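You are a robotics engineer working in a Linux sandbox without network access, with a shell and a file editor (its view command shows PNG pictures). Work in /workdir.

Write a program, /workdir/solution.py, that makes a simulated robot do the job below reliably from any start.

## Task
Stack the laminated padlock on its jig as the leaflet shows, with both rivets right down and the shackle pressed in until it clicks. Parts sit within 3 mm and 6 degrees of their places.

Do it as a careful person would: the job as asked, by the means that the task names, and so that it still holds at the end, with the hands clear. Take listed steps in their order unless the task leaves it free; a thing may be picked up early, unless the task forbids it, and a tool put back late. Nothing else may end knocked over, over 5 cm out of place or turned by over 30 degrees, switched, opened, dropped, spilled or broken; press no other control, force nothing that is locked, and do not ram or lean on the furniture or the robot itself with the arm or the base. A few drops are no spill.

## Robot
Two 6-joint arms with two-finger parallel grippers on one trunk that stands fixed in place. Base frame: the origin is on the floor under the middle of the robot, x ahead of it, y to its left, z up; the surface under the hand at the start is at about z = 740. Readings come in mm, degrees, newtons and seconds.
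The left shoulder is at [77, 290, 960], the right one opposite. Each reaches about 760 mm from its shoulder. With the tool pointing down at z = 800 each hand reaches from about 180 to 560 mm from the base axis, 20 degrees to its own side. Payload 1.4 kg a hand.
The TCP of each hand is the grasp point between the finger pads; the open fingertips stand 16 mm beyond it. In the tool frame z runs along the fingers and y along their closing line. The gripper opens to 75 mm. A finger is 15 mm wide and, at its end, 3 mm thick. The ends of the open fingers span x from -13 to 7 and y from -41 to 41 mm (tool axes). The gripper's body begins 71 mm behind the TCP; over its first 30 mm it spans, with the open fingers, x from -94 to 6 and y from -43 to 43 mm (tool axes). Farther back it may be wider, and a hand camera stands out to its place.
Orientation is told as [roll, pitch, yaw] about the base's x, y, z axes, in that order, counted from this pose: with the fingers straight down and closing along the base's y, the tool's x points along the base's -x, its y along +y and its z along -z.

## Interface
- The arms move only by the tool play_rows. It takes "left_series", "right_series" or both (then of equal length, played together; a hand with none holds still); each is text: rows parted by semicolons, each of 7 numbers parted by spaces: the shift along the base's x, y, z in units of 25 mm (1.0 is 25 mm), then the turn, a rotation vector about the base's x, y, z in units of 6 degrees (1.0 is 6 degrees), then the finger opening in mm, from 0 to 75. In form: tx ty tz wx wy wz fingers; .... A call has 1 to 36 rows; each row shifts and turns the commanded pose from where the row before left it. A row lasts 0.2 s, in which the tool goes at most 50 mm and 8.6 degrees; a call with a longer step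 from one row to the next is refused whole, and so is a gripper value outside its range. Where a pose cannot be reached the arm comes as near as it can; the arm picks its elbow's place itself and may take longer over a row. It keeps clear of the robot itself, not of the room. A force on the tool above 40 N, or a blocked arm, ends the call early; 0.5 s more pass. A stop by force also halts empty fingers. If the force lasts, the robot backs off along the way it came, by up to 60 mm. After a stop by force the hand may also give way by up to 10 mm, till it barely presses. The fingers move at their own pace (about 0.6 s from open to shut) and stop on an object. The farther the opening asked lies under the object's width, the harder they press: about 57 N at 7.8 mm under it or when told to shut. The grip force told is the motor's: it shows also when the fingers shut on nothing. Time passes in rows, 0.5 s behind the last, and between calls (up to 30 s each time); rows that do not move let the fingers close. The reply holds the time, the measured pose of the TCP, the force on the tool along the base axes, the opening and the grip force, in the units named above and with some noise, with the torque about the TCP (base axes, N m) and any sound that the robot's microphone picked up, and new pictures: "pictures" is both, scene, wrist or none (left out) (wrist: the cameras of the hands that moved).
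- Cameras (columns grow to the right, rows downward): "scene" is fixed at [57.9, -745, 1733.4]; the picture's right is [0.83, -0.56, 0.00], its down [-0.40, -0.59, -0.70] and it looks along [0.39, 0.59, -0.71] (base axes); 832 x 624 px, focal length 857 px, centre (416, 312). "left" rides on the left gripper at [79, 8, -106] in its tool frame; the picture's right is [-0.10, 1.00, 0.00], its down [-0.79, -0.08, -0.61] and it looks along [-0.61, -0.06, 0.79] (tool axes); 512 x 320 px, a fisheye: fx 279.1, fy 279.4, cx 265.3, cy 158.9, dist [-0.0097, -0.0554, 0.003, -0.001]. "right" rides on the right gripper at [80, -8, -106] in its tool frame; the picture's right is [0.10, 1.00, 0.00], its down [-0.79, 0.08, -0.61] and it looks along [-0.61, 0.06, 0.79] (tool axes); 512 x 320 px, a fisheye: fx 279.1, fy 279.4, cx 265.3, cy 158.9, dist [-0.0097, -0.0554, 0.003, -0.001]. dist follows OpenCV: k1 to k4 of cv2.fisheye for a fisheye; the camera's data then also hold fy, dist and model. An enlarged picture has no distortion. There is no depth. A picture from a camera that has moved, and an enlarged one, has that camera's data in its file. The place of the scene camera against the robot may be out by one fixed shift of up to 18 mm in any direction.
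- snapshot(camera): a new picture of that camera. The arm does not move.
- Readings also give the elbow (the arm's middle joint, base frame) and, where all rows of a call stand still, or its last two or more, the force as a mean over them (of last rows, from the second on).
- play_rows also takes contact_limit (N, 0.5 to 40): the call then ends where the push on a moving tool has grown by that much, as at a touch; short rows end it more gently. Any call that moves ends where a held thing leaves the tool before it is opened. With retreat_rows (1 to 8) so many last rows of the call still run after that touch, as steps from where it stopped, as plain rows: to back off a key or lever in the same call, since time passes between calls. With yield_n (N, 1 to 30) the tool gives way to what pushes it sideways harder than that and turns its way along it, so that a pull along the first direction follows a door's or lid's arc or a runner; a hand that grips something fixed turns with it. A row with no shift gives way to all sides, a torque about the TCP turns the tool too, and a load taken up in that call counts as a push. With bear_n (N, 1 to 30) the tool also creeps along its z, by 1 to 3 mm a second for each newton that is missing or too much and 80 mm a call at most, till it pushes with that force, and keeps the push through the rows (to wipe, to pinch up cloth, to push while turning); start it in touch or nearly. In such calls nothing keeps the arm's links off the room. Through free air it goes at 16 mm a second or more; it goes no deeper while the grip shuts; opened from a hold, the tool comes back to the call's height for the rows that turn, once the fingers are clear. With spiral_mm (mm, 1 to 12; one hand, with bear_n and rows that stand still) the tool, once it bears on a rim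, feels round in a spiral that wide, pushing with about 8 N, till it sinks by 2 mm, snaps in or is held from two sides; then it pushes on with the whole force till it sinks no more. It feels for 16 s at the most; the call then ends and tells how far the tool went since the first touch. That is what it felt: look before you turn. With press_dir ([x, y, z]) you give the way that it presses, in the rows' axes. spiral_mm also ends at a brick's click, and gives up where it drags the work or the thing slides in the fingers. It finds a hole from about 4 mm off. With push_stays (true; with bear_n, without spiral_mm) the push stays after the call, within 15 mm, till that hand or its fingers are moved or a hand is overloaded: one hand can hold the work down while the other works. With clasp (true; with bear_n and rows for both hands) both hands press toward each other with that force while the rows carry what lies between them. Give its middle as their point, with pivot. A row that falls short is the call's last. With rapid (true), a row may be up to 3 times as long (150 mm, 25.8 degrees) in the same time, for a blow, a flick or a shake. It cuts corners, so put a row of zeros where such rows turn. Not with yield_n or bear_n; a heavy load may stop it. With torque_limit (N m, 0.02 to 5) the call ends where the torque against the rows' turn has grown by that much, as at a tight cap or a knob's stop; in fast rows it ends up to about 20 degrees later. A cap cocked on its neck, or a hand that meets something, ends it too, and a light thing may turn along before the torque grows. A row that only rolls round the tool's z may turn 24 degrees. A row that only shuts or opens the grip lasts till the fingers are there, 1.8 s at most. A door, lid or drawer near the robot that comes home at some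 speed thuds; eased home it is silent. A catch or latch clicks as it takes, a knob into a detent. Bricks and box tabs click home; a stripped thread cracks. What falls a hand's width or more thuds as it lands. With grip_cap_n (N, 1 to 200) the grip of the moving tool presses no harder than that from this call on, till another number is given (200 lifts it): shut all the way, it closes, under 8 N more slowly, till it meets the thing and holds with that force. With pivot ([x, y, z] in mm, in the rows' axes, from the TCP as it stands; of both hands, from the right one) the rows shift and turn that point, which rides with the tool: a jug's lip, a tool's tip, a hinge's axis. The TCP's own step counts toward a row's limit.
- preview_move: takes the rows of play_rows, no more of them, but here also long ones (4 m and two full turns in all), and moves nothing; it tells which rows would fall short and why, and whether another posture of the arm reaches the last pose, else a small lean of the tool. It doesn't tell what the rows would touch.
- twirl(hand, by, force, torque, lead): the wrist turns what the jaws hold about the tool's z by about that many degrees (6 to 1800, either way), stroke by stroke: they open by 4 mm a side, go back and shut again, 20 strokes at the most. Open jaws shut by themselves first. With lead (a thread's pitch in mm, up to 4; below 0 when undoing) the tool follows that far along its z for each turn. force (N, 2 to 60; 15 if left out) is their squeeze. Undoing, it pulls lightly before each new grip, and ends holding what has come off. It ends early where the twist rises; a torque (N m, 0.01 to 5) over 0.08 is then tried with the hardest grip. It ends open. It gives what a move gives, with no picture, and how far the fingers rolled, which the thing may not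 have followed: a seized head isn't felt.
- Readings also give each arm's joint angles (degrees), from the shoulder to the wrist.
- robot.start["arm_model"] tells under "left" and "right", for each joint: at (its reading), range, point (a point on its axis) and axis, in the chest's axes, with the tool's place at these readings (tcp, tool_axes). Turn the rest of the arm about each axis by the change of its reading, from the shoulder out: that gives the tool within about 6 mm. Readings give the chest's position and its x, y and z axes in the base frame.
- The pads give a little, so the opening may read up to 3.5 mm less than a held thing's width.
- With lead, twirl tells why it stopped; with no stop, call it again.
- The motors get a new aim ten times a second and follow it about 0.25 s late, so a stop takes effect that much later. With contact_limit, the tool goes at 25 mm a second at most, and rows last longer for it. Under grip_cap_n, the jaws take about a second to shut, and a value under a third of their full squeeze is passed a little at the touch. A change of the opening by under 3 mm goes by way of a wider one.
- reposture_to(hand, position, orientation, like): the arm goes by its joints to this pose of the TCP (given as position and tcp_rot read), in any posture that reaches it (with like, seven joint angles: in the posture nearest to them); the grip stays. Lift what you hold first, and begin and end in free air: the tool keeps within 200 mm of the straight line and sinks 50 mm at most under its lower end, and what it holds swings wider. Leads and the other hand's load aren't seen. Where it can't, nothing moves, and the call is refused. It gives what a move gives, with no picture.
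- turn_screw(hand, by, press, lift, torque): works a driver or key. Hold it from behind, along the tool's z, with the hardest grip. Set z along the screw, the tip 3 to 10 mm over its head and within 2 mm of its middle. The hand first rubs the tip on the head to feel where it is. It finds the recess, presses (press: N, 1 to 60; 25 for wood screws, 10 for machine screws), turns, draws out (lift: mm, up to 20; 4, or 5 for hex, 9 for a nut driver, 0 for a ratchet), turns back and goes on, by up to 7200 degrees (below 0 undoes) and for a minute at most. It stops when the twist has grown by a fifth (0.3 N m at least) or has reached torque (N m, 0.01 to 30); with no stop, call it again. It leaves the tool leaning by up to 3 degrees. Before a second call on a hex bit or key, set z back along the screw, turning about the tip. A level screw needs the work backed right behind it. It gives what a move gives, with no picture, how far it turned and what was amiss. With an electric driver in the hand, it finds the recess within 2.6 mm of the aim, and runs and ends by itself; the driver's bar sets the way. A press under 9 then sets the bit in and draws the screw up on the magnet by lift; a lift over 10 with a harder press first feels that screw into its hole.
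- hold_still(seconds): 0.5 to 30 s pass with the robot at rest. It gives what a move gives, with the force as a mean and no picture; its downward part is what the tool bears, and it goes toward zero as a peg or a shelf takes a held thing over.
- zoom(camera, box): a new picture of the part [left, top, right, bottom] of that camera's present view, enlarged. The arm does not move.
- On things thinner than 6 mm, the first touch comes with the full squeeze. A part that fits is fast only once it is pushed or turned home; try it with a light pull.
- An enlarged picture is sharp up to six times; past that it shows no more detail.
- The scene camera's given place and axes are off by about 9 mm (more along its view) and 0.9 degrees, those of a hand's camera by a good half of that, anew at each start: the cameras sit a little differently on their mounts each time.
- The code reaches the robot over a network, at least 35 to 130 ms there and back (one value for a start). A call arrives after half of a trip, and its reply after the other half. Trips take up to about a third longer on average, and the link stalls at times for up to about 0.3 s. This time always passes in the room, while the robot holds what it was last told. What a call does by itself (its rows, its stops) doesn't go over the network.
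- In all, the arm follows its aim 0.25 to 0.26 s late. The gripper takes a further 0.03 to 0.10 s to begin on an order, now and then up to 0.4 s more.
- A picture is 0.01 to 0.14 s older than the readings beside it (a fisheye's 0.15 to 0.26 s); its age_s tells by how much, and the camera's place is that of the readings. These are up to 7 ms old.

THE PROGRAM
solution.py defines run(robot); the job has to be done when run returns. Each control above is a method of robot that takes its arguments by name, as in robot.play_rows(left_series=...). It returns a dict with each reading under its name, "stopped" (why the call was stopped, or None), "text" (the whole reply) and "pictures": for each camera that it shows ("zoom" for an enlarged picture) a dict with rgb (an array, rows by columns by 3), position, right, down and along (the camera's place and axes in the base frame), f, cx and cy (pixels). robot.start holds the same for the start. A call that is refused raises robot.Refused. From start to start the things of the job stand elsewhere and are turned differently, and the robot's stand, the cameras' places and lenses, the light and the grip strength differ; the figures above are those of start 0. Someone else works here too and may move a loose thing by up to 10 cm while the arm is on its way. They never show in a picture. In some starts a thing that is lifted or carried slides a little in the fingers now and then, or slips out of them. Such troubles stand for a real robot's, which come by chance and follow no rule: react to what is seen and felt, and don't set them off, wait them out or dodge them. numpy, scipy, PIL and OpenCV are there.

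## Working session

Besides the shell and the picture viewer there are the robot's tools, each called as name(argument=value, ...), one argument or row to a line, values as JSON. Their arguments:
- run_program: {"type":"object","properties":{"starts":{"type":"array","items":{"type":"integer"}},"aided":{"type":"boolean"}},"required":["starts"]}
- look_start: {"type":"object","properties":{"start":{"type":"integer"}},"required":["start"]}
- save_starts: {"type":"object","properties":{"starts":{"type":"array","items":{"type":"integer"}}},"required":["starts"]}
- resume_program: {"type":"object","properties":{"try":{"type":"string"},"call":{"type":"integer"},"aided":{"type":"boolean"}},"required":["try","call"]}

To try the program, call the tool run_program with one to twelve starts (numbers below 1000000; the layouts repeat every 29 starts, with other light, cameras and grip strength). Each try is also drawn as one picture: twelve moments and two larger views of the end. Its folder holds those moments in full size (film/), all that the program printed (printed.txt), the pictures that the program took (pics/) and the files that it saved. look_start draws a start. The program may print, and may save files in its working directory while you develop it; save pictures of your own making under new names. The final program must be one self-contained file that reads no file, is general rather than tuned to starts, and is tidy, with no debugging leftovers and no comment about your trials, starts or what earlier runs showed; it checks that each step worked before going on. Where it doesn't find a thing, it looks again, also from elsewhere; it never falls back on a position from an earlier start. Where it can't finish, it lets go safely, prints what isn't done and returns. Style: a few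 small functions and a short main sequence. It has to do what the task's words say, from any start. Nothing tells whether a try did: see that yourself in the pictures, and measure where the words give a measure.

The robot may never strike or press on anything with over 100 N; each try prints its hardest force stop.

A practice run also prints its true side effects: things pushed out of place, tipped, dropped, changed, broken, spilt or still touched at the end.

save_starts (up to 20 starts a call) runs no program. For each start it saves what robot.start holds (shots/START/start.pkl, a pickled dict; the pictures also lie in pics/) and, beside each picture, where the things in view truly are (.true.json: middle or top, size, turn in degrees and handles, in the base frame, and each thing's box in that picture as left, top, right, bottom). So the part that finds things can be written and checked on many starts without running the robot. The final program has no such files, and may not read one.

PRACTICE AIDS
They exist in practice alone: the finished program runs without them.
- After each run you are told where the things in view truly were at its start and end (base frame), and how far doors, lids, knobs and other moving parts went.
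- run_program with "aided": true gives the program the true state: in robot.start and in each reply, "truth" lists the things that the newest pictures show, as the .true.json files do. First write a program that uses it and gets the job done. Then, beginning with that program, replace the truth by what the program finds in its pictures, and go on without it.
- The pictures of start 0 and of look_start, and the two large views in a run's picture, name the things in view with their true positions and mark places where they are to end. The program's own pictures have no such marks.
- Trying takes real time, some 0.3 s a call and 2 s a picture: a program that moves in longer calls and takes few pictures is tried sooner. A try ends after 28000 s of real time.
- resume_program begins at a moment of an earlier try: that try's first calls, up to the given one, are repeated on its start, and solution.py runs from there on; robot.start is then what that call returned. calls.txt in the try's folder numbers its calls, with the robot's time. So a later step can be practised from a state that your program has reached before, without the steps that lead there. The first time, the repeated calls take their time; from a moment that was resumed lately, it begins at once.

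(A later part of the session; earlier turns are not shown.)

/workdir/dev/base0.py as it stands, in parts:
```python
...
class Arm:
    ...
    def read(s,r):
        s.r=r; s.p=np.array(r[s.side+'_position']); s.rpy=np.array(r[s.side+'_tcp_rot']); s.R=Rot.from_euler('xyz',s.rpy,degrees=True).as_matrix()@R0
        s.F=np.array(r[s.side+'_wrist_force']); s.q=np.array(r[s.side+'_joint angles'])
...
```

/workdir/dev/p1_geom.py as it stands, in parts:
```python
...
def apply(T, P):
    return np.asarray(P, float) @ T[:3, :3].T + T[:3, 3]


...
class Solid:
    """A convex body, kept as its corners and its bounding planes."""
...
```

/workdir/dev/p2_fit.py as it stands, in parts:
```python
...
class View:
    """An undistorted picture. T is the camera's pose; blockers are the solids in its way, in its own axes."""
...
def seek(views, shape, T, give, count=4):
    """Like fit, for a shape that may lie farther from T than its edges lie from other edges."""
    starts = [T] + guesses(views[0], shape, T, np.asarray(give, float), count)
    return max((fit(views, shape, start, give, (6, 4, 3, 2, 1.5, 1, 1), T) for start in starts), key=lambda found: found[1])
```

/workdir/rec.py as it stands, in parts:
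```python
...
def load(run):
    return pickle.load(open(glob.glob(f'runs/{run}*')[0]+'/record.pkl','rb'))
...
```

```bash
cd /workdir; cat dev/dbg.py dev/draw.py; echo ------; cat lib.py; echo -----; cat replay.py; echo -----; cat ev.py; echo ----; cat show.py; diff old/v2/p3_shapes.py dev/p3_shapes.py | head -80
```

```text
import pickle, sys, time, traceback, os
np.set_printoptions(precision=2, suppress=True, linewidth=220, floatmode='fixed')
STATE = dict(n=0, calls=0, robot=None, first=0, truth={}); DRAWN = []; LOGF = open('log.txt', 'w'); RECORD = []; WATCH = []
def log(*a):
    print(f"[{STATE['calls']}]", *a, file=LOGF, flush=True)
def sound(reply):
    return 'SOUND ' + str(reply['heard']) if 'heard' in reply else ''
def truth(part, T):
    c = [t for t in STATE['truth'].get('now', []) if t['name'] == part.name]
    if not c or T is None: return ''
    t = min(c, key=lambda t: norm(np.array(t['centre'][:2]) - T[:2, 3]))
    return f"TRUE {t['centre']} yaw {t['yaw']} tilt {t['tilt']} z {t['foot_top_z']}"
def show(view, items, title, *more):
    log('PIC', STATE['n'], title, *more)
    cv2.imwrite(f"v{STATE['n']:03d}.jpg", draw(view, items, f"{STATE['n']} {title}")[..., ::-1], [cv2.IMWRITE_JPEG_QUALITY, 92]); STATE['n'] += 1
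def snapshot_state(bench):
    return copy.deepcopy(dict(things=[t.T for t in bench.things], stack=[bench.things.index(t) for t in bench.stack],
        hands=[{k: (bench.things.index(v) if k == 'part' and v else v) for k, v in h.__dict__.items() if k not in ('robot', 'reply', 'lens', 'model')} for h in (bench.left, bench.right)]))
def checkpoint(bench, k):
    if k < STATE['first']: return True
    if k >= STOP: raise SystemExit
    log('=== STEP', k, 'cpu %.0f' % time.process_time(), 't', bench.left.reply['t'], bench.right.reply['t']); pickle.dump((k, snapshot_state(bench), dict(STATE['robot'].start)), open(f'state{k}.pkl', 'wb'))
def resume(bench):
    k, s, _ = pickle.load(open(RESUME, 'rb')); STATE['first'] = k
    for t, T in zip(bench.things, s['things']): t.T = T
    bench.stack = [bench.things[i] for i in s['stack']]
    for h, d in zip((bench.left, bench.right), s['hands']):
        h.__dict__.update(d); h.part = None if d['part'] is None else bench.things[d['part']]
class Spy:
    def __init__(self, robot):
        self.robot, self.start, self.Refused = robot, robot.start, robot.Refused
        if RESUME: self.start = pickle.load(open(RESUME, 'rb'))[2]
    def __getattr__(self, name):
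        def call(**k):
            r = getattr(self.robot, name)(**k); STATE['calls'] += 1
            RECORD.append((name, k, {a: b for a, b in r.items() if a not in ('pictures',)}))
            if r.get('truth'): STATE['truth']['now'] = r['truth']['things'] if isinstance(r['truth'], dict) else r['truth']
            return r
        return call
real_look = Hand.look
def look(hand, points):
    STATE['view'] = real_look(hand, points); DRAWN.clear(); return STATE['view']
Hand.look = look
def watched(name):
    real = getattr(Bench, name)
    def watch(bench, hand, part):
        WATCH.append(dict(n=STATE['calls'], pic=STATE['n'], name=name, state=snapshot_state(bench), side=hand.side, part=bench.things.index(part)))
        try: return real(bench, hand, part)
        finally:
            if name != 'search': show(STATE['view'], DRAWN, part.name, 'at', between(bench.jig.T, part.T), truth(part, part.T))
    setattr(Bench, name, watch)
for name in ('watch_part', 'watch_jig', 'search'): watched(name)
real_prepare = prepare
def prepare(bench):
    resume(bench) if RESUME else real_prepare(bench)
real_run = run
def run(robot):
    STATE['robot'] = Spy(robot)
    try: real_run(STATE['robot'])
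    except SystemExit: pass
    except Exception as e:
        log(traceback.format_exc()); print(repr(e)[:200])
    pickle.dump((RECORD, {a: b for a, b in robot.start.items() if a != 'pictures'}), open('record.pkl', 'wb')); pickle.dump(WATCH, open('watch.pkl', 'wb'))
    log('END cpu %.0f' % time.process_time())
def draw(v,items,txt=''):
    im=np.ascontiguousarray(v.rgb.copy())
    for it in items:
        shape,T=it[:2]; w=it[2] if len(it)>2 else v
        e=w.edges_of(shape,T)
        if not len(e): continue
        uv,n=w.project(e,T); o,s=w.match(uv,n,1.)
        for p,oo,ss in zip(uv,o,s):
            q=np.round(p).astype(int); im[q[1]:q[1]+1,q[0]-1:q[0]+2]=im[q[1]-1:q[1]+2,q[0]:q[0]+1]=(0,255,0) if ss*np.exp(-.5*(oo/.9)**2)>.3 else (255,0,0)
    for i,t in enumerate(txt.split('\n')): cv2.putText(im,t,(4,14+16*i),0,.5,(255,255,0))
    return im
------
import pickle,sys,time,glob,os
for f in ('p0_head','p1_geom','p2_fit','p3_shapes','p4_hand','p5_spot','p6_bench','p7_work'): exec(open(f'dev/{f}.py').read())
from show import mont
from replay import Fake,picture
np.set_printoptions(precision=2,suppress=True,linewidth=200)
exec(open('dev/draw.py').read())
LOG=[False]; DRAWN=[]; SHOWN=[]
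def log(*a):
    if LOG[0]: print(*a)
def show(view,items,title,*more):
    log('PIC',title,*more); SHOWN.append((view,list(items),title)); del SHOWN[:-30]
def truth(*a): return ''
def sound(r): return ''
FAKES={}
def restore(run,w):
    d=glob.glob(f'runs/{run}*')[0]
    if d not in FAKES: f=Fake(d); FAKES[d]=(f,Bench(f))
    f,b=FAKES[d]; f.n=w['n']; s=copy.deepcopy(w['state']); b.stack=[b.things[i] for i in s["stack"]]
    for t,T in zip(b.things,s['things']): t.T=T
    for h,dd in zip((b.left,b.right),s['hands']):
        h.__dict__.update(dd); h.part=None if dd['part'] is None else b.things[dd['part']]
    return b,getattr(b,w['side']),b.things[w['part']],f
def watches(run):
    return pickle.load(open(glob.glob(f'runs/{run}*')[0]+'/watch.pkl','rb'))
def true_things(f):
    tr=f.R[f.n-1][2].get('truth') or []
    return tr['things'] if isinstance(tr,dict) else tr
-----
import sys,os,json,pickle,glob,cv2,numpy as np
def picture(d,n,name='zoom'):
    j=json.load(open(f'{d}/pics/{n:03d}_{name}.json')); j['rgb']=cv2.imread(f'{d}/pics/{n:03d}_{name}.png')[...,::-1].copy(); return j
class Fake:
    class Refused(Exception): pass
    def __init__(s,d,n=0):
        s.d=d; s.R,st=pickle.load(open(d+'/record.pkl','rb')); s.start=dict(st); s.n=n
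        s.idx=dict(zip([i for i,r in enumerate(s.R,1) if r[0]=='zoom'],sorted(int(os.path.basename(f).split('_')[0]) for f in glob.glob(d+'/pics/*_zoom.png'))))
        s.start['pictures']={c:picture(d,0,c) for c in ('left','right','scene')}
    def __getattr__(s,name):
        def call(**k):
            nm,_,r=s.R[s.n]; s.n+=1; assert nm==name,(s.n,nm,name); r=dict(r)
            if name=='zoom': r['pictures']={'zoom':picture(s.d,s.idx[s.n])}
            return r
        return call
if __name__=='__main__':
    d=os.path.abspath(sys.argv[1]); G={}; src=open('old/sol018.py').read(); os.makedirs('/tmp/rp'+d[-1],exist_ok=True); os.chdir('/tmp/rp'+d[-1]); exec(src,G)
    W=[]; B=G['Bench']; real=B.watch
    def watch(b,hand,part,goal,guide=None):
        W.append(dict(n=G['STATE']['calls'],state=G['copy'].deepcopy(G['snapshot_state'](b)),side=hand.side,part=b.things.index(part),goal=goal,guide=guide and b.things.index(guide)))
        return real(b,hand,part,goal,guide)
    B.watch=watch; G['show']=lambda *a:None
    f=Fake(d); G['run'](f); pickle.dump(W,open(d+'/watch.pkl','wb')); print(d,len(W),f.n,len(f.R))
-----
# held-part views with the hand registered and the true pose, cached
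from lib import *
MID={'lock cylinder':10,'locking bar':2.15,'rivet':17,'shackle':32.3}
out=[]
for d in sorted(glob.glob('runs/019*')+glob.glob('runs/020*')):
    run=d[5:]; k=0
    if not os.path.exists(d+'/watch.pkl') or run=='020_start19': continue
    W=pickle.load(open(d+'/watch.pkl','rb')); cnt={}
    for i,w in enumerate(W[:-1]):
        if w['name']!='watch_jig' or w['part']<9: continue
        st=w['state']; hd=st['hands'][w['side']=='right']
        if hd['part'] is None or W[i+1]['state']['hands'][w['side']=='right']['part'] is None: continue
        cnt[w['part']]=cnt.get(w['part'],0)+1
        if cnt[w['part']]>3: continue
        FAKES.setdefault(d,None) or FAKES.update({d:(lambda f:(f,Bench(f)))(Fake(d))})
        import glob as G; og=G.glob; G.glob=lambda p,**k:[d] if p==f'runs/{run}*' else og(p,**k)
        b,h,p,f=restore(run,w); G.glob=og
        v=h.look(p.corners()); 
        if not b.locate(h,v,[b.jig,*b.stack],p): continue
        c=[t for t in true_things(f) if t['name']==p.name]
        if not c: continue
        est=apply(inv(b.jig.T)@p.T,(0,0,MID[p.name])); t=min(c,key=lambda t:norm(np.array(t['centre'])-[506,-47,750]-est))
        v=v.past(bodies_of(b.near(p.T[:3,3],60,p)),-.4)
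        pic=dict(rgb=v.rgb,T=v.T,f=v.f,centre=v.centre,blockers=[(s.corners,s.planes,m) for s,m in v.blockers])
        out.append(dict(run=run,n=w['n'],name=p.name,pic=pic,jig=b.jig.T,T0=h.T@h.taken,T=p.T,true=np.array(t['centre'])-[506,-47.2,750]))
    FAKES.clear()
pickle.dump(out,open('/tmp/held.pkl','wb')); print(len(out))
----
import sys,pickle,numpy as np,cv2
def mont(ims,cols,name='pics/m.png',size=512):
    out=[]
    for im in ims:
        s=size/max(im.shape[:2]); im=cv2.resize(im,None,fx=s,fy=s,interpolation=cv2.INTER_AREA if s<1 else cv2.INTER_LINEAR) if s!=1 else im
        c=np.zeros((size,size,3),np.uint8); c[:im.shape[0],:im.shape[1]]=im[:size,:size]; out.append(c)
    while len(out)%cols: out.append(np.zeros_like(out[0]))
    cv2.imwrite(name,np.vstack([np.hstack(out[i:i+cols]) for i in range(0,len(out),cols)])[...,::-1])
if __name__=='__main__':
    L=pickle.load(open(sys.argv[1]+'/log.pkl','rb'))
    if len(sys.argv)==2: print([(i,l['tag'],int(l['pic']['f'])) for i,l in enumerate(L)]); sys.exit()
    ims=[]
    for i in sys.argv[3:]:
        im=L[int(i)]['pic']['rgb'].copy(); cv2.putText(im,f"{i} {L[int(i)]['tag']}",(4,14),0,.5,(255,255,0)); ims.append(im)
    mont(ims,int(sys.argv[2]))
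25a26,32
> def below(shape, z):
>     def edges(eye):
>         rows = shape(eye)
>         return rows[rows[:, 2] < z]
>     return edges
> 
> 
42,47c49,52
< def taper(tip, r, height, at=(0, 0)):
<     """The contour of a rod's lower end, which narrows from radius r to tip over that height."""
<     cone = -np.arctan2(r - tip, height)
<     share = np.tile(np.r_[np.zeros(6), .25, .5, .75, np.ones(4)], 2)
<     slope = np.tile(np.tan(np.r_[np.linspace(-1.13, cone, 6), [cone] * 3, np.linspace(cone, 0, 4)]), 2)
<     radius, z = tip + (r - tip) * share, height * share
---
> def turned(profile, at=(0, 0), n=36):
>     """Points all round a turned body with this profile of radii and heights."""
>     return np.vstack([lifted(disc(r, at, n), z) for r, z in profile])
> 
48a54,55
> def contour(points, step=1.5, weight=1.):
>     """The outline of the convex body that has these corners."""
50,55c57,62
<         to = eye[:2] - at
<         cosine = (radius - slope * (eye[2] - z)) / norm(to)
<         angle = np.arctan2(to[1], to[0]) + np.repeat([1, -1], 13) * np.arccos(np.clip(cosine, -1, 1))
<         out = np.c_[np.cos(angle), np.sin(angle)]
<         P = np.c_[out * radius[:, None] + at, z]
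<         return np.c_[P, unit(np.cross(np.c_[out, slope], eye - P)), np.full(26, .6)][np.abs(cosine) < 1]
---
>         sight = (points - eye) @ np.linalg.svd([points[0] - eye])[2].T
>         corners = points[cv2.convexHull(np.float32(sight[:, 1:] / sight[:, :1]), returnPoints=False).ravel()]
>         corners = np.vstack([corners, corners[0]])
>         way = np.r_[0, norm(np.diff(corners, axis=0), axis=1).cumsum()]
>         here, ahead = [np.c_[tuple(np.interp(np.arange(0, way[-1] - .5, step) + on, way, c) for c in corners.T)] for on in (0, .5)]
>         return np.c_[(here + ahead) / 2, unit(ahead - here), np.full(len(here), weight)]
96c103,105
<     """Something of known shape and colour, its y along its long side. T is its pose, stacked its shape on top of the stack."""
---
>     """Something of known shape and colour, its y along its long side.
> 
>     T is its pose, stacked its shape on top of the stack, and lying its tilt when it has fallen over."""
98c107
<     def __init__(self, name, shape, solids, outline, top, colour):
---
>     def __init__(self, name, shape, solids, outline, top, colour, lying=0):
100c109
<         self.outline, self.top, self.T, self.stacked = outline, top, None, shape
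---
>         self.outline, self.top, self.lying, self.T, self.stacked = outline, top, lying, None, shape
163,165c172,175
<     shape = joined(shaft(7.9, (0, 0), 2, 13), front(ring(7.39, (0, 0), .27, 28)), back(ring(7.38, (0, 0), 15, 28)),
<                    ring(2.03, (0, 0), 19.72, 12), shaft(2.48, (0, 0), 16, 19, 3), front(ring(2.48, (0, 0), 15, 12)))
<     return Thing('lock cylinder', shape, [prism(disc(7.9), .5, 14.5), prism(disc(2.4, n=8), 14.5, 19.7)], disc(7.9), 15, (185, 140, 35))
---
>     body, stem = [(7.3, 0), (7.9, .8), (7.9, 14.2), (7.3, 15)], [(2.45, 14), (2.45, 19.3), (2.03, 19.72)]
>     solids = [Solid(turned(body, n=12)), Solid(turned(stem, n=8))]
>     shape = behind(joined(contour(turned(body)), contour(turned(stem), 1.2)), solids)
>     return Thing('lock cylinder', shape, solids, disc(7.9), 15, (185, 140, 35), lying=90)
174,175c184,187
<     shape = joined(ring(3.08, (0, 0), 34, 14), front(ring(4.11, (0, 0), 30.62, 18)), shaft(1.92, (0, 0), 3, 28, 16), taper(.4, 1.92, 2.2))
<     return Thing('rivet', shape, [prism(disc(4.1, n=8), 30.6, 33), prism(disc(1.9, n=8), 0, 30.6)], disc(4.1), 34, STEEL)
---
>     shank, head = [(.4, 0), (1.92, 2.2), (1.92, 32)], [(3.5, 30), (4.1, 30.6), (4.1, 33), (3.08, 34)]
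>     solids = [Solid(turned(shank, n=8)), Solid(turned(head, n=12))]
>     shape = behind(joined(contour(turned(shank), 1.2, .7), contour(turned(head), .8), ring(3.08, (0, 0), 34, 14)), solids)
>     return Thing('rivet', shape, solids, disc(4.1), 34, STEEL, lying=86)
184,185c196,198
<     shape = joined(lambda eye: rod(axis, 4.71, eye), *[taper(3.7, 4.71, 1.8, (0, y)) for y in (-17, 17)])
<     return Thing('shackle', shape, solids, rectangle(4.7, 21.7), 60, STEEL)
---
>     ends = [contour(turned([(3.7, 0), (4.71, 1.8), (4.71, 30)], (0, y)), .8, .6) for y in (-17, 17)]
>     shape = joined(lambda eye: rod(axis, 4.71, eye), *[below(end, 2) for end in ends])
>     return Thing('shackle', shape, solids, rectangle(4.7, 21.7), 60, STEEL, lying=90)
```

```bash
cd /workdir; cat st.py lg.sh rec.py v.py mv.py fs.py; ls runs | tail -30; ls runs/020_start23 ; ls runs/020_start23/pics | head; du -sh runs; df -h . | tail -1
```

```text
import re,sys,glob
for d in sorted(glob.glob(f'runs/{sys.argv[1]}*')):
    L=open(d+'/log.txt').read().split('\n'); k=None; out={}
    for l in L:
        m=re.search(r'=== STEP (\d+)',l)
        if m: k=int(m[1]); out[k]=''
        if k is None: continue
        if re.search(r' feed 0 ',l): out[k]+='f'
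        if 'gripped' in l and 'TROUBLE' not in l: out[k]+='g'
        if 'TROUBLE' in l: out[k]+='!'
        if 'snap' in l: out[k]+='S'
        m=re.search(r'release at \[(.*?)\]',l)
        if m: out[k]+='(%.0f)'%float(m[1].split()[2])
    print(d[5:].replace('_start',':'),' '.join(f'{k}:{v}' for k,v in out.items()), '|', re.sub(r'\s+',' ',L[-2])[:30])
#!/bin/bash
# lg.sh RUN FROMSTEP TOSTEP [grep-pattern-to-drop]
f=$(ls -d runs/$1*|head -1)/log.txt
awk -v a=$2 -v b=$3 '/=== STEP/{s=$4} s>=a&&s<=b&&s!=""' $f | grep -vE "${4:-  play}" | sed -E 's/ +/ /g; s/\[ /[/g; s/ yaw -?[0-9.]+ tilt/ tilt/; s/\.0,/,/g; s/\.0\]/]/g; s/ error \[[^]]*\]//; s/ sag \[[^]]*\]//' | cut -c1-170
import pickle,sys,glob,numpy as np
def load(run):
    return pickle.load(open(glob.glob(f'runs/{run}*')[0]+'/record.pkl','rb'))
if __name__=='__main__':
    R,S=load(sys.argv[1]); a,b=int(sys.argv[2]),int(sys.argv[3]); side=sys.argv[4]; name=sys.argv[5] if len(sys.argv)>5 else None
    for i,(n,k,r) in enumerate(R,1):
        if a<=i<=b:
            tr=r.get('truth'); tr=(tr['things'] if isinstance(tr,dict) else tr) or []
            t=[(x['centre'],x['tilt'],x['foot_top_z']) for x in tr if x['name']==name]
            print(i,n,r.get(side+'_position'),r.get(side+'_wrist_force'),r.get(side+'_opening'),r.get('heard',''),t if n=='zoom' else '')
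import sys,cv2,glob,numpy as np
from show import mont
run=glob.glob(f'runs/{sys.argv[1]}*')[0]; idx=[]
for a in sys.argv[3:]:
    idx+=list(range(int(a.split('-')[0]),int(a.split('-')[-1])+1))
ims=[cv2.imread(f'{run}/v{i:03d}.jpg') for i in idx]; ims=[i[...,::-1] for i in ims if i is not None]
mont(ims,int(sys.argv[2]),size=min(700,2000//int(sys.argv[2])))
import sys,glob,pickle,numpy as np
for d in sorted(glob.glob(f'runs/{sys.argv[1]}*')):
    try: R,S=pickle.load(open(d+'/record.pkl','rb'))
    except Exception: continue
    last={}; out=[]; held=False
    for i,(n,k,r) in enumerate([('s',{},S)]+R):
        tr=r.get('truth'); tr=(tr['things'] if isinstance(tr,dict) else tr) or []
        if n not in('zoom','s'): continue
        for t in tr:
            c=np.array(t['centre']); L=last.setdefault(t['name'],[])
            if not L or min(np.linalg.norm(c-x) for x in L)>4:
                if L and np.linalg.norm(c[:2]-[506,-47])>40 and i>0 and (t['name'] not in('core plate','rivet') or len(L)>=(3 if t['name']=='core plate' else 2)): out.append((i,t['name'],t['centre'],t['tilt']))
                L.append(c)
    print(d,str(out).replace('.0','')[:400])
import re,sys,glob,collections,numpy as np
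ok=collections.defaultdict(list); bad=collections.defaultdict(list); kind='ppCpppBpRRS'
for d in sorted(glob.glob(f'runs/{sys.argv[1]}*')):
    k=None; seq=[]
    def flush():
        if seq:
            t=[s for s in seq if s[0]<1.2]
            if t: (ok if seq[-1][0]<-1.9 else bad)[kind[k]].append('%d(%.1f,%.1f)'%(len(t),t[0][1],t[0][2]))
            seq.clear()
    for l in open(d+'/log.txt'):
        m=re.search(r'=== STEP (\d+)',l)
        if m: flush(); k=int(m[1])
        m=re.search(r' feed (\d+) gap (\S+) \[(.*?)\]',l)
        if m:
            if m[1]=='0': flush()
            seq.append((float(m[2]),*map(float,m[3].split()[:2])))
    flush()
for k in 'pCBRS': print(k,'ok',' '.join(ok[k]) if len(sys.argv)>2 else (len(ok[k]),sorted(int(s.split('(')[0]) for s in ok[k])),'\n  bad',' '.join(bad[k]))
016_start1
017_start1
018_start0
018_start1
018_start2
018_start3
018_start4
018_start5
018_start6
018_start7
019_start10
019_start11
019_start12
019_start13
019_start3
019_start6
019_start8
019_start9
020_start14
020_start15
020_start16
020_start17
020_start18
020_start19
020_start20
020_start21
020_start22
020_start23
020_start24
020_start25
calls.txt
film
film.png
log.txt
pics
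printed.txt
record.pkl
solution.py
state0.pkl
state1.pkl
state2.pkl
state3.pkl
state4.pkl
state5.pkl
state6.pkl
state7.pkl
state8.pkl
v000.jpg
v001.jpg
v002.jpg
v003.jpg
v004.jpg
v005.jpg
v006.jpg
v007.jpg
v008.jpg
v009.jpg
v010.jpg
v011.jpg
v012.jpg
v013.jpg
v014.jpg
v015.jpg
v016.jpg
v017.jpg
v018.jpg
v019.jpg
v020.jpg
v021.jpg
v022.jpg
v023.jpg
v024.jpg
v025.jpg
v026.jpg
v027.jpg
v028.jpg
v029.jpg
v030.jpg
v031.jpg
v032.jpg
v033.jpg
v034.jpg
v035.jpg
v036.jpg
v037.jpg
v038.jpg
v039.jpg
v040.jpg
v041.jpg
v042.jpg
v043.jpg
v044.jpg
v045.jpg
v046.jpg
v047.jpg
v048.jpg
v049.jpg
v050.jpg
v051.jpg
v052.jpg
v053.jpg
v054.jpg
v055.jpg
v056.jpg
v057.jpg
v058.jpg
v059.jpg
v060.jpg
v061.jpg
v062.jpg
v063.jpg
v064.jpg
v065.jpg
v066.jpg
v067.jpg
v068.jpg
v069.jpg
v070.jpg
v071.jpg
v072.jpg
v073.jpg
v074.jpg
v075.jpg
v076.jpg
v077.jpg
v078.jpg
v079.jpg
v080.jpg
v081.jpg
v082.jpg
v083.jpg
v084.jpg
v085.jpg
v086.jpg
v087.jpg
v088.jpg
v089.jpg
v090.jpg
v091.jpg
v092.jpg
v093.jpg
watch.pkl
000_left.json
000_left.png
000_right.json
000_right.png
000_scene.json
000_scene.png
001_zoom.json
001_zoom.png
002_zoom.json
002_zoom.png
3.0G	runs
/dev/vda        252G  5.1G   77G   7% /
```

View /workdir/start0/pics/000_scene.png

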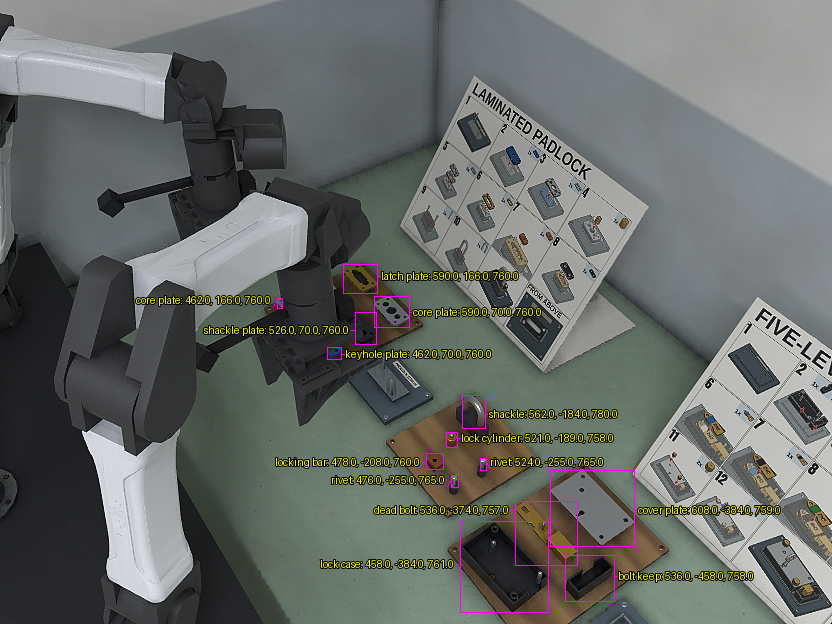

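```bash
cd /workdir; python v.py 020_start23 4 2-5 ; ./lg.sh 020_start23 8 9 | tail -40
```

```text
[320] Traceback (most recent call last):
 File "solution.py", line 1035, in fit_part
 insert(bench, hand, step)
 ~~~~~~^^^^^^^^^^^^^^^^^^^
 File "solution.py", line 945, in insert
 bench.travel(hand, step.tool(hand, step.mouth + 25))
 ~~~~~~~~~~~~^^^^^^^^^^^^^^^^^^^^^^^^^^^^^^^^^^^^^^^^
 File "solution.py", line 846, in travel
 hand.go(*[T for T, end in zip(over, (start, goal)) if T[2, 3] > end[2, 3] + 1], goal)
 ~~~~~~~^^^^^^^^^^^^^^^^^^^^^^^^^^^^^^^^^^^^^^^^^^^^^^^^^^^^^^^^^^^^^^^^^^^^^^^^^^^^^^
 File "solution.py", line 599, in go
 self.play(poses[k:k + 36])
 ~~~~~~~~~^^^^^^^^^^^^^^^^^
 File "solution.py", line 579, in play
 raise Trouble(f"the {self.side} arm was stopped ({self.reply['stopped']})")
<run_path>.Trouble: the right arm was stopped (stopped in row 10 (right hand): the held thing left the tool; the commanded pose is now the measured one)

During handling of the above exception, another exception occurred:

Traceback (most recent call last):
 File "solution.py", line 1133, in run
 try: real_run(STATE['robot'])
 ~~~~~~~~^^^^^^^^^^^^^^^^
 File "solution.py", line 1059, in run
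 fit_part(bench, step)
 ~~~~~~~~^^^^^^^^^^^^^
 File "solution.py", line 1042, in fit_part
 recover(bench, hand, step.part)
 ~~~~~~~^^^^^^^^^^^^^^^^^^^^^^^^
 File "solution.py", line 1026, in recover
 bench.search(hand, part)
 ~~~~~~~~~~~~^^^^^^^^^^^^
 File "solution.py", line 1122, in watch
 try: return real(bench, hand, part)
 ~~~~^^^^^^^^^^^^^^^^^^^
 File "solution.py", line 788, in search
 raise Trouble(f'the {part.name} is not found')
<run_path>.Trouble: the rivet is not found

[320] END cpu 38
```

```bash
cd /workdir; cat > ev2.py <<'EOF'
from lib import *
import sys
MID={'lock cylinder':10,'locking bar':2.15,'rivet':17,'shackle':32.3}
H=pickle.load(open('/tmp/held.pkl','rb'))
def view_of(p):
    T=p['T']; v=View(dict(rgb=p['rgb'],f=p['f'],cx=p['centre'][0]+.5,cy=p['centre'][1]+.5,position=T[:3,3],right=T[:3,0],down=T[:3,1],along=T[:3,2]))
    v.blockers=[(Solid(c,pl),m) for c,pl,m in p['blockers']]; return v
def shapes(path):
    G=dict(globals()); exec(open(path).read(),G)
    return {t.name:t for t in (G['make_cylinder'](),G['make_bar'](),G['make_rivet'](),G['make_shackle']())}
if __name__=='__main__':
  for tag,path in (('old','old/v2/p3_shapes.py'),('new','dev/p3_shapes.py')):
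    S=shapes(path)
    for name in sys.argv[1:] or MID:
        E=[];t0=time.time()
        for h in H:
            if h['name']!=name: continue
            v=h.setdefault('v',None) or view_of(h['pic']); h['v']=v; p=S[name]
            T,q=seek([v],p.shape,h['T0'],np.multiply([.7,.3,.7,.5,2,.4],[1,1,1,1,1,not p.round]),1)
            E.append([*(apply(inv(h['jig'])@T,(0,0,MID[name]))-h['true']),q])
        E=np.array(E); print(tag,name,len(E),'med',np.median(E,0),'mad',1.48*np.median(abs(E-np.median(E,0)),0),'minq %.2f'%E[:,3].min(),'%.2fs'%((time.time()-t0)/len(E)))
EOF
OMP_NUM_THREADS=1 python ev2.py
```

```text
old lock cylinder 51 med [ 0.42 -0.18 -0.01  0.52] mad [0.49 0.24 0.37 0.04] minq 0.41 0.08s
old locking bar 50 med [ 0.04 -0.03 -0.46  0.74] mad [0.78 0.35 0.69 0.04] minq 0.67 0.08s
old rivet 92 med [-0.94 -0.01 -0.04  0.62] mad [1.02 0.38 0.5  0.08] minq 0.13 0.08s
old shackle 37 med [-0.23 -0.15  0.14  0.59] mad [0.54 0.63 0.34 0.03] minq 0.35 0.11s
new lock cylinder 51 med [ 0.53 -0.12 -0.    0.57] mad [0.47 0.29 0.38 0.04] minq 0.41 0.04s
new locking bar 50 med [ 0.04 -0.03 -0.46  0.74] mad [0.78 0.35 0.69 0.04] minq 0.67 0.05s
new rivet 92 med [-0.92 -0.01 -0.06  0.64] mad [1.01 0.39 0.5  0.07] minq 0.16 0.06s
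new shackle 37 med [-0.22 -0.15  0.12  0.59] mad [0.55 0.63 0.31 0.03] minq 0.35 0.09s
```

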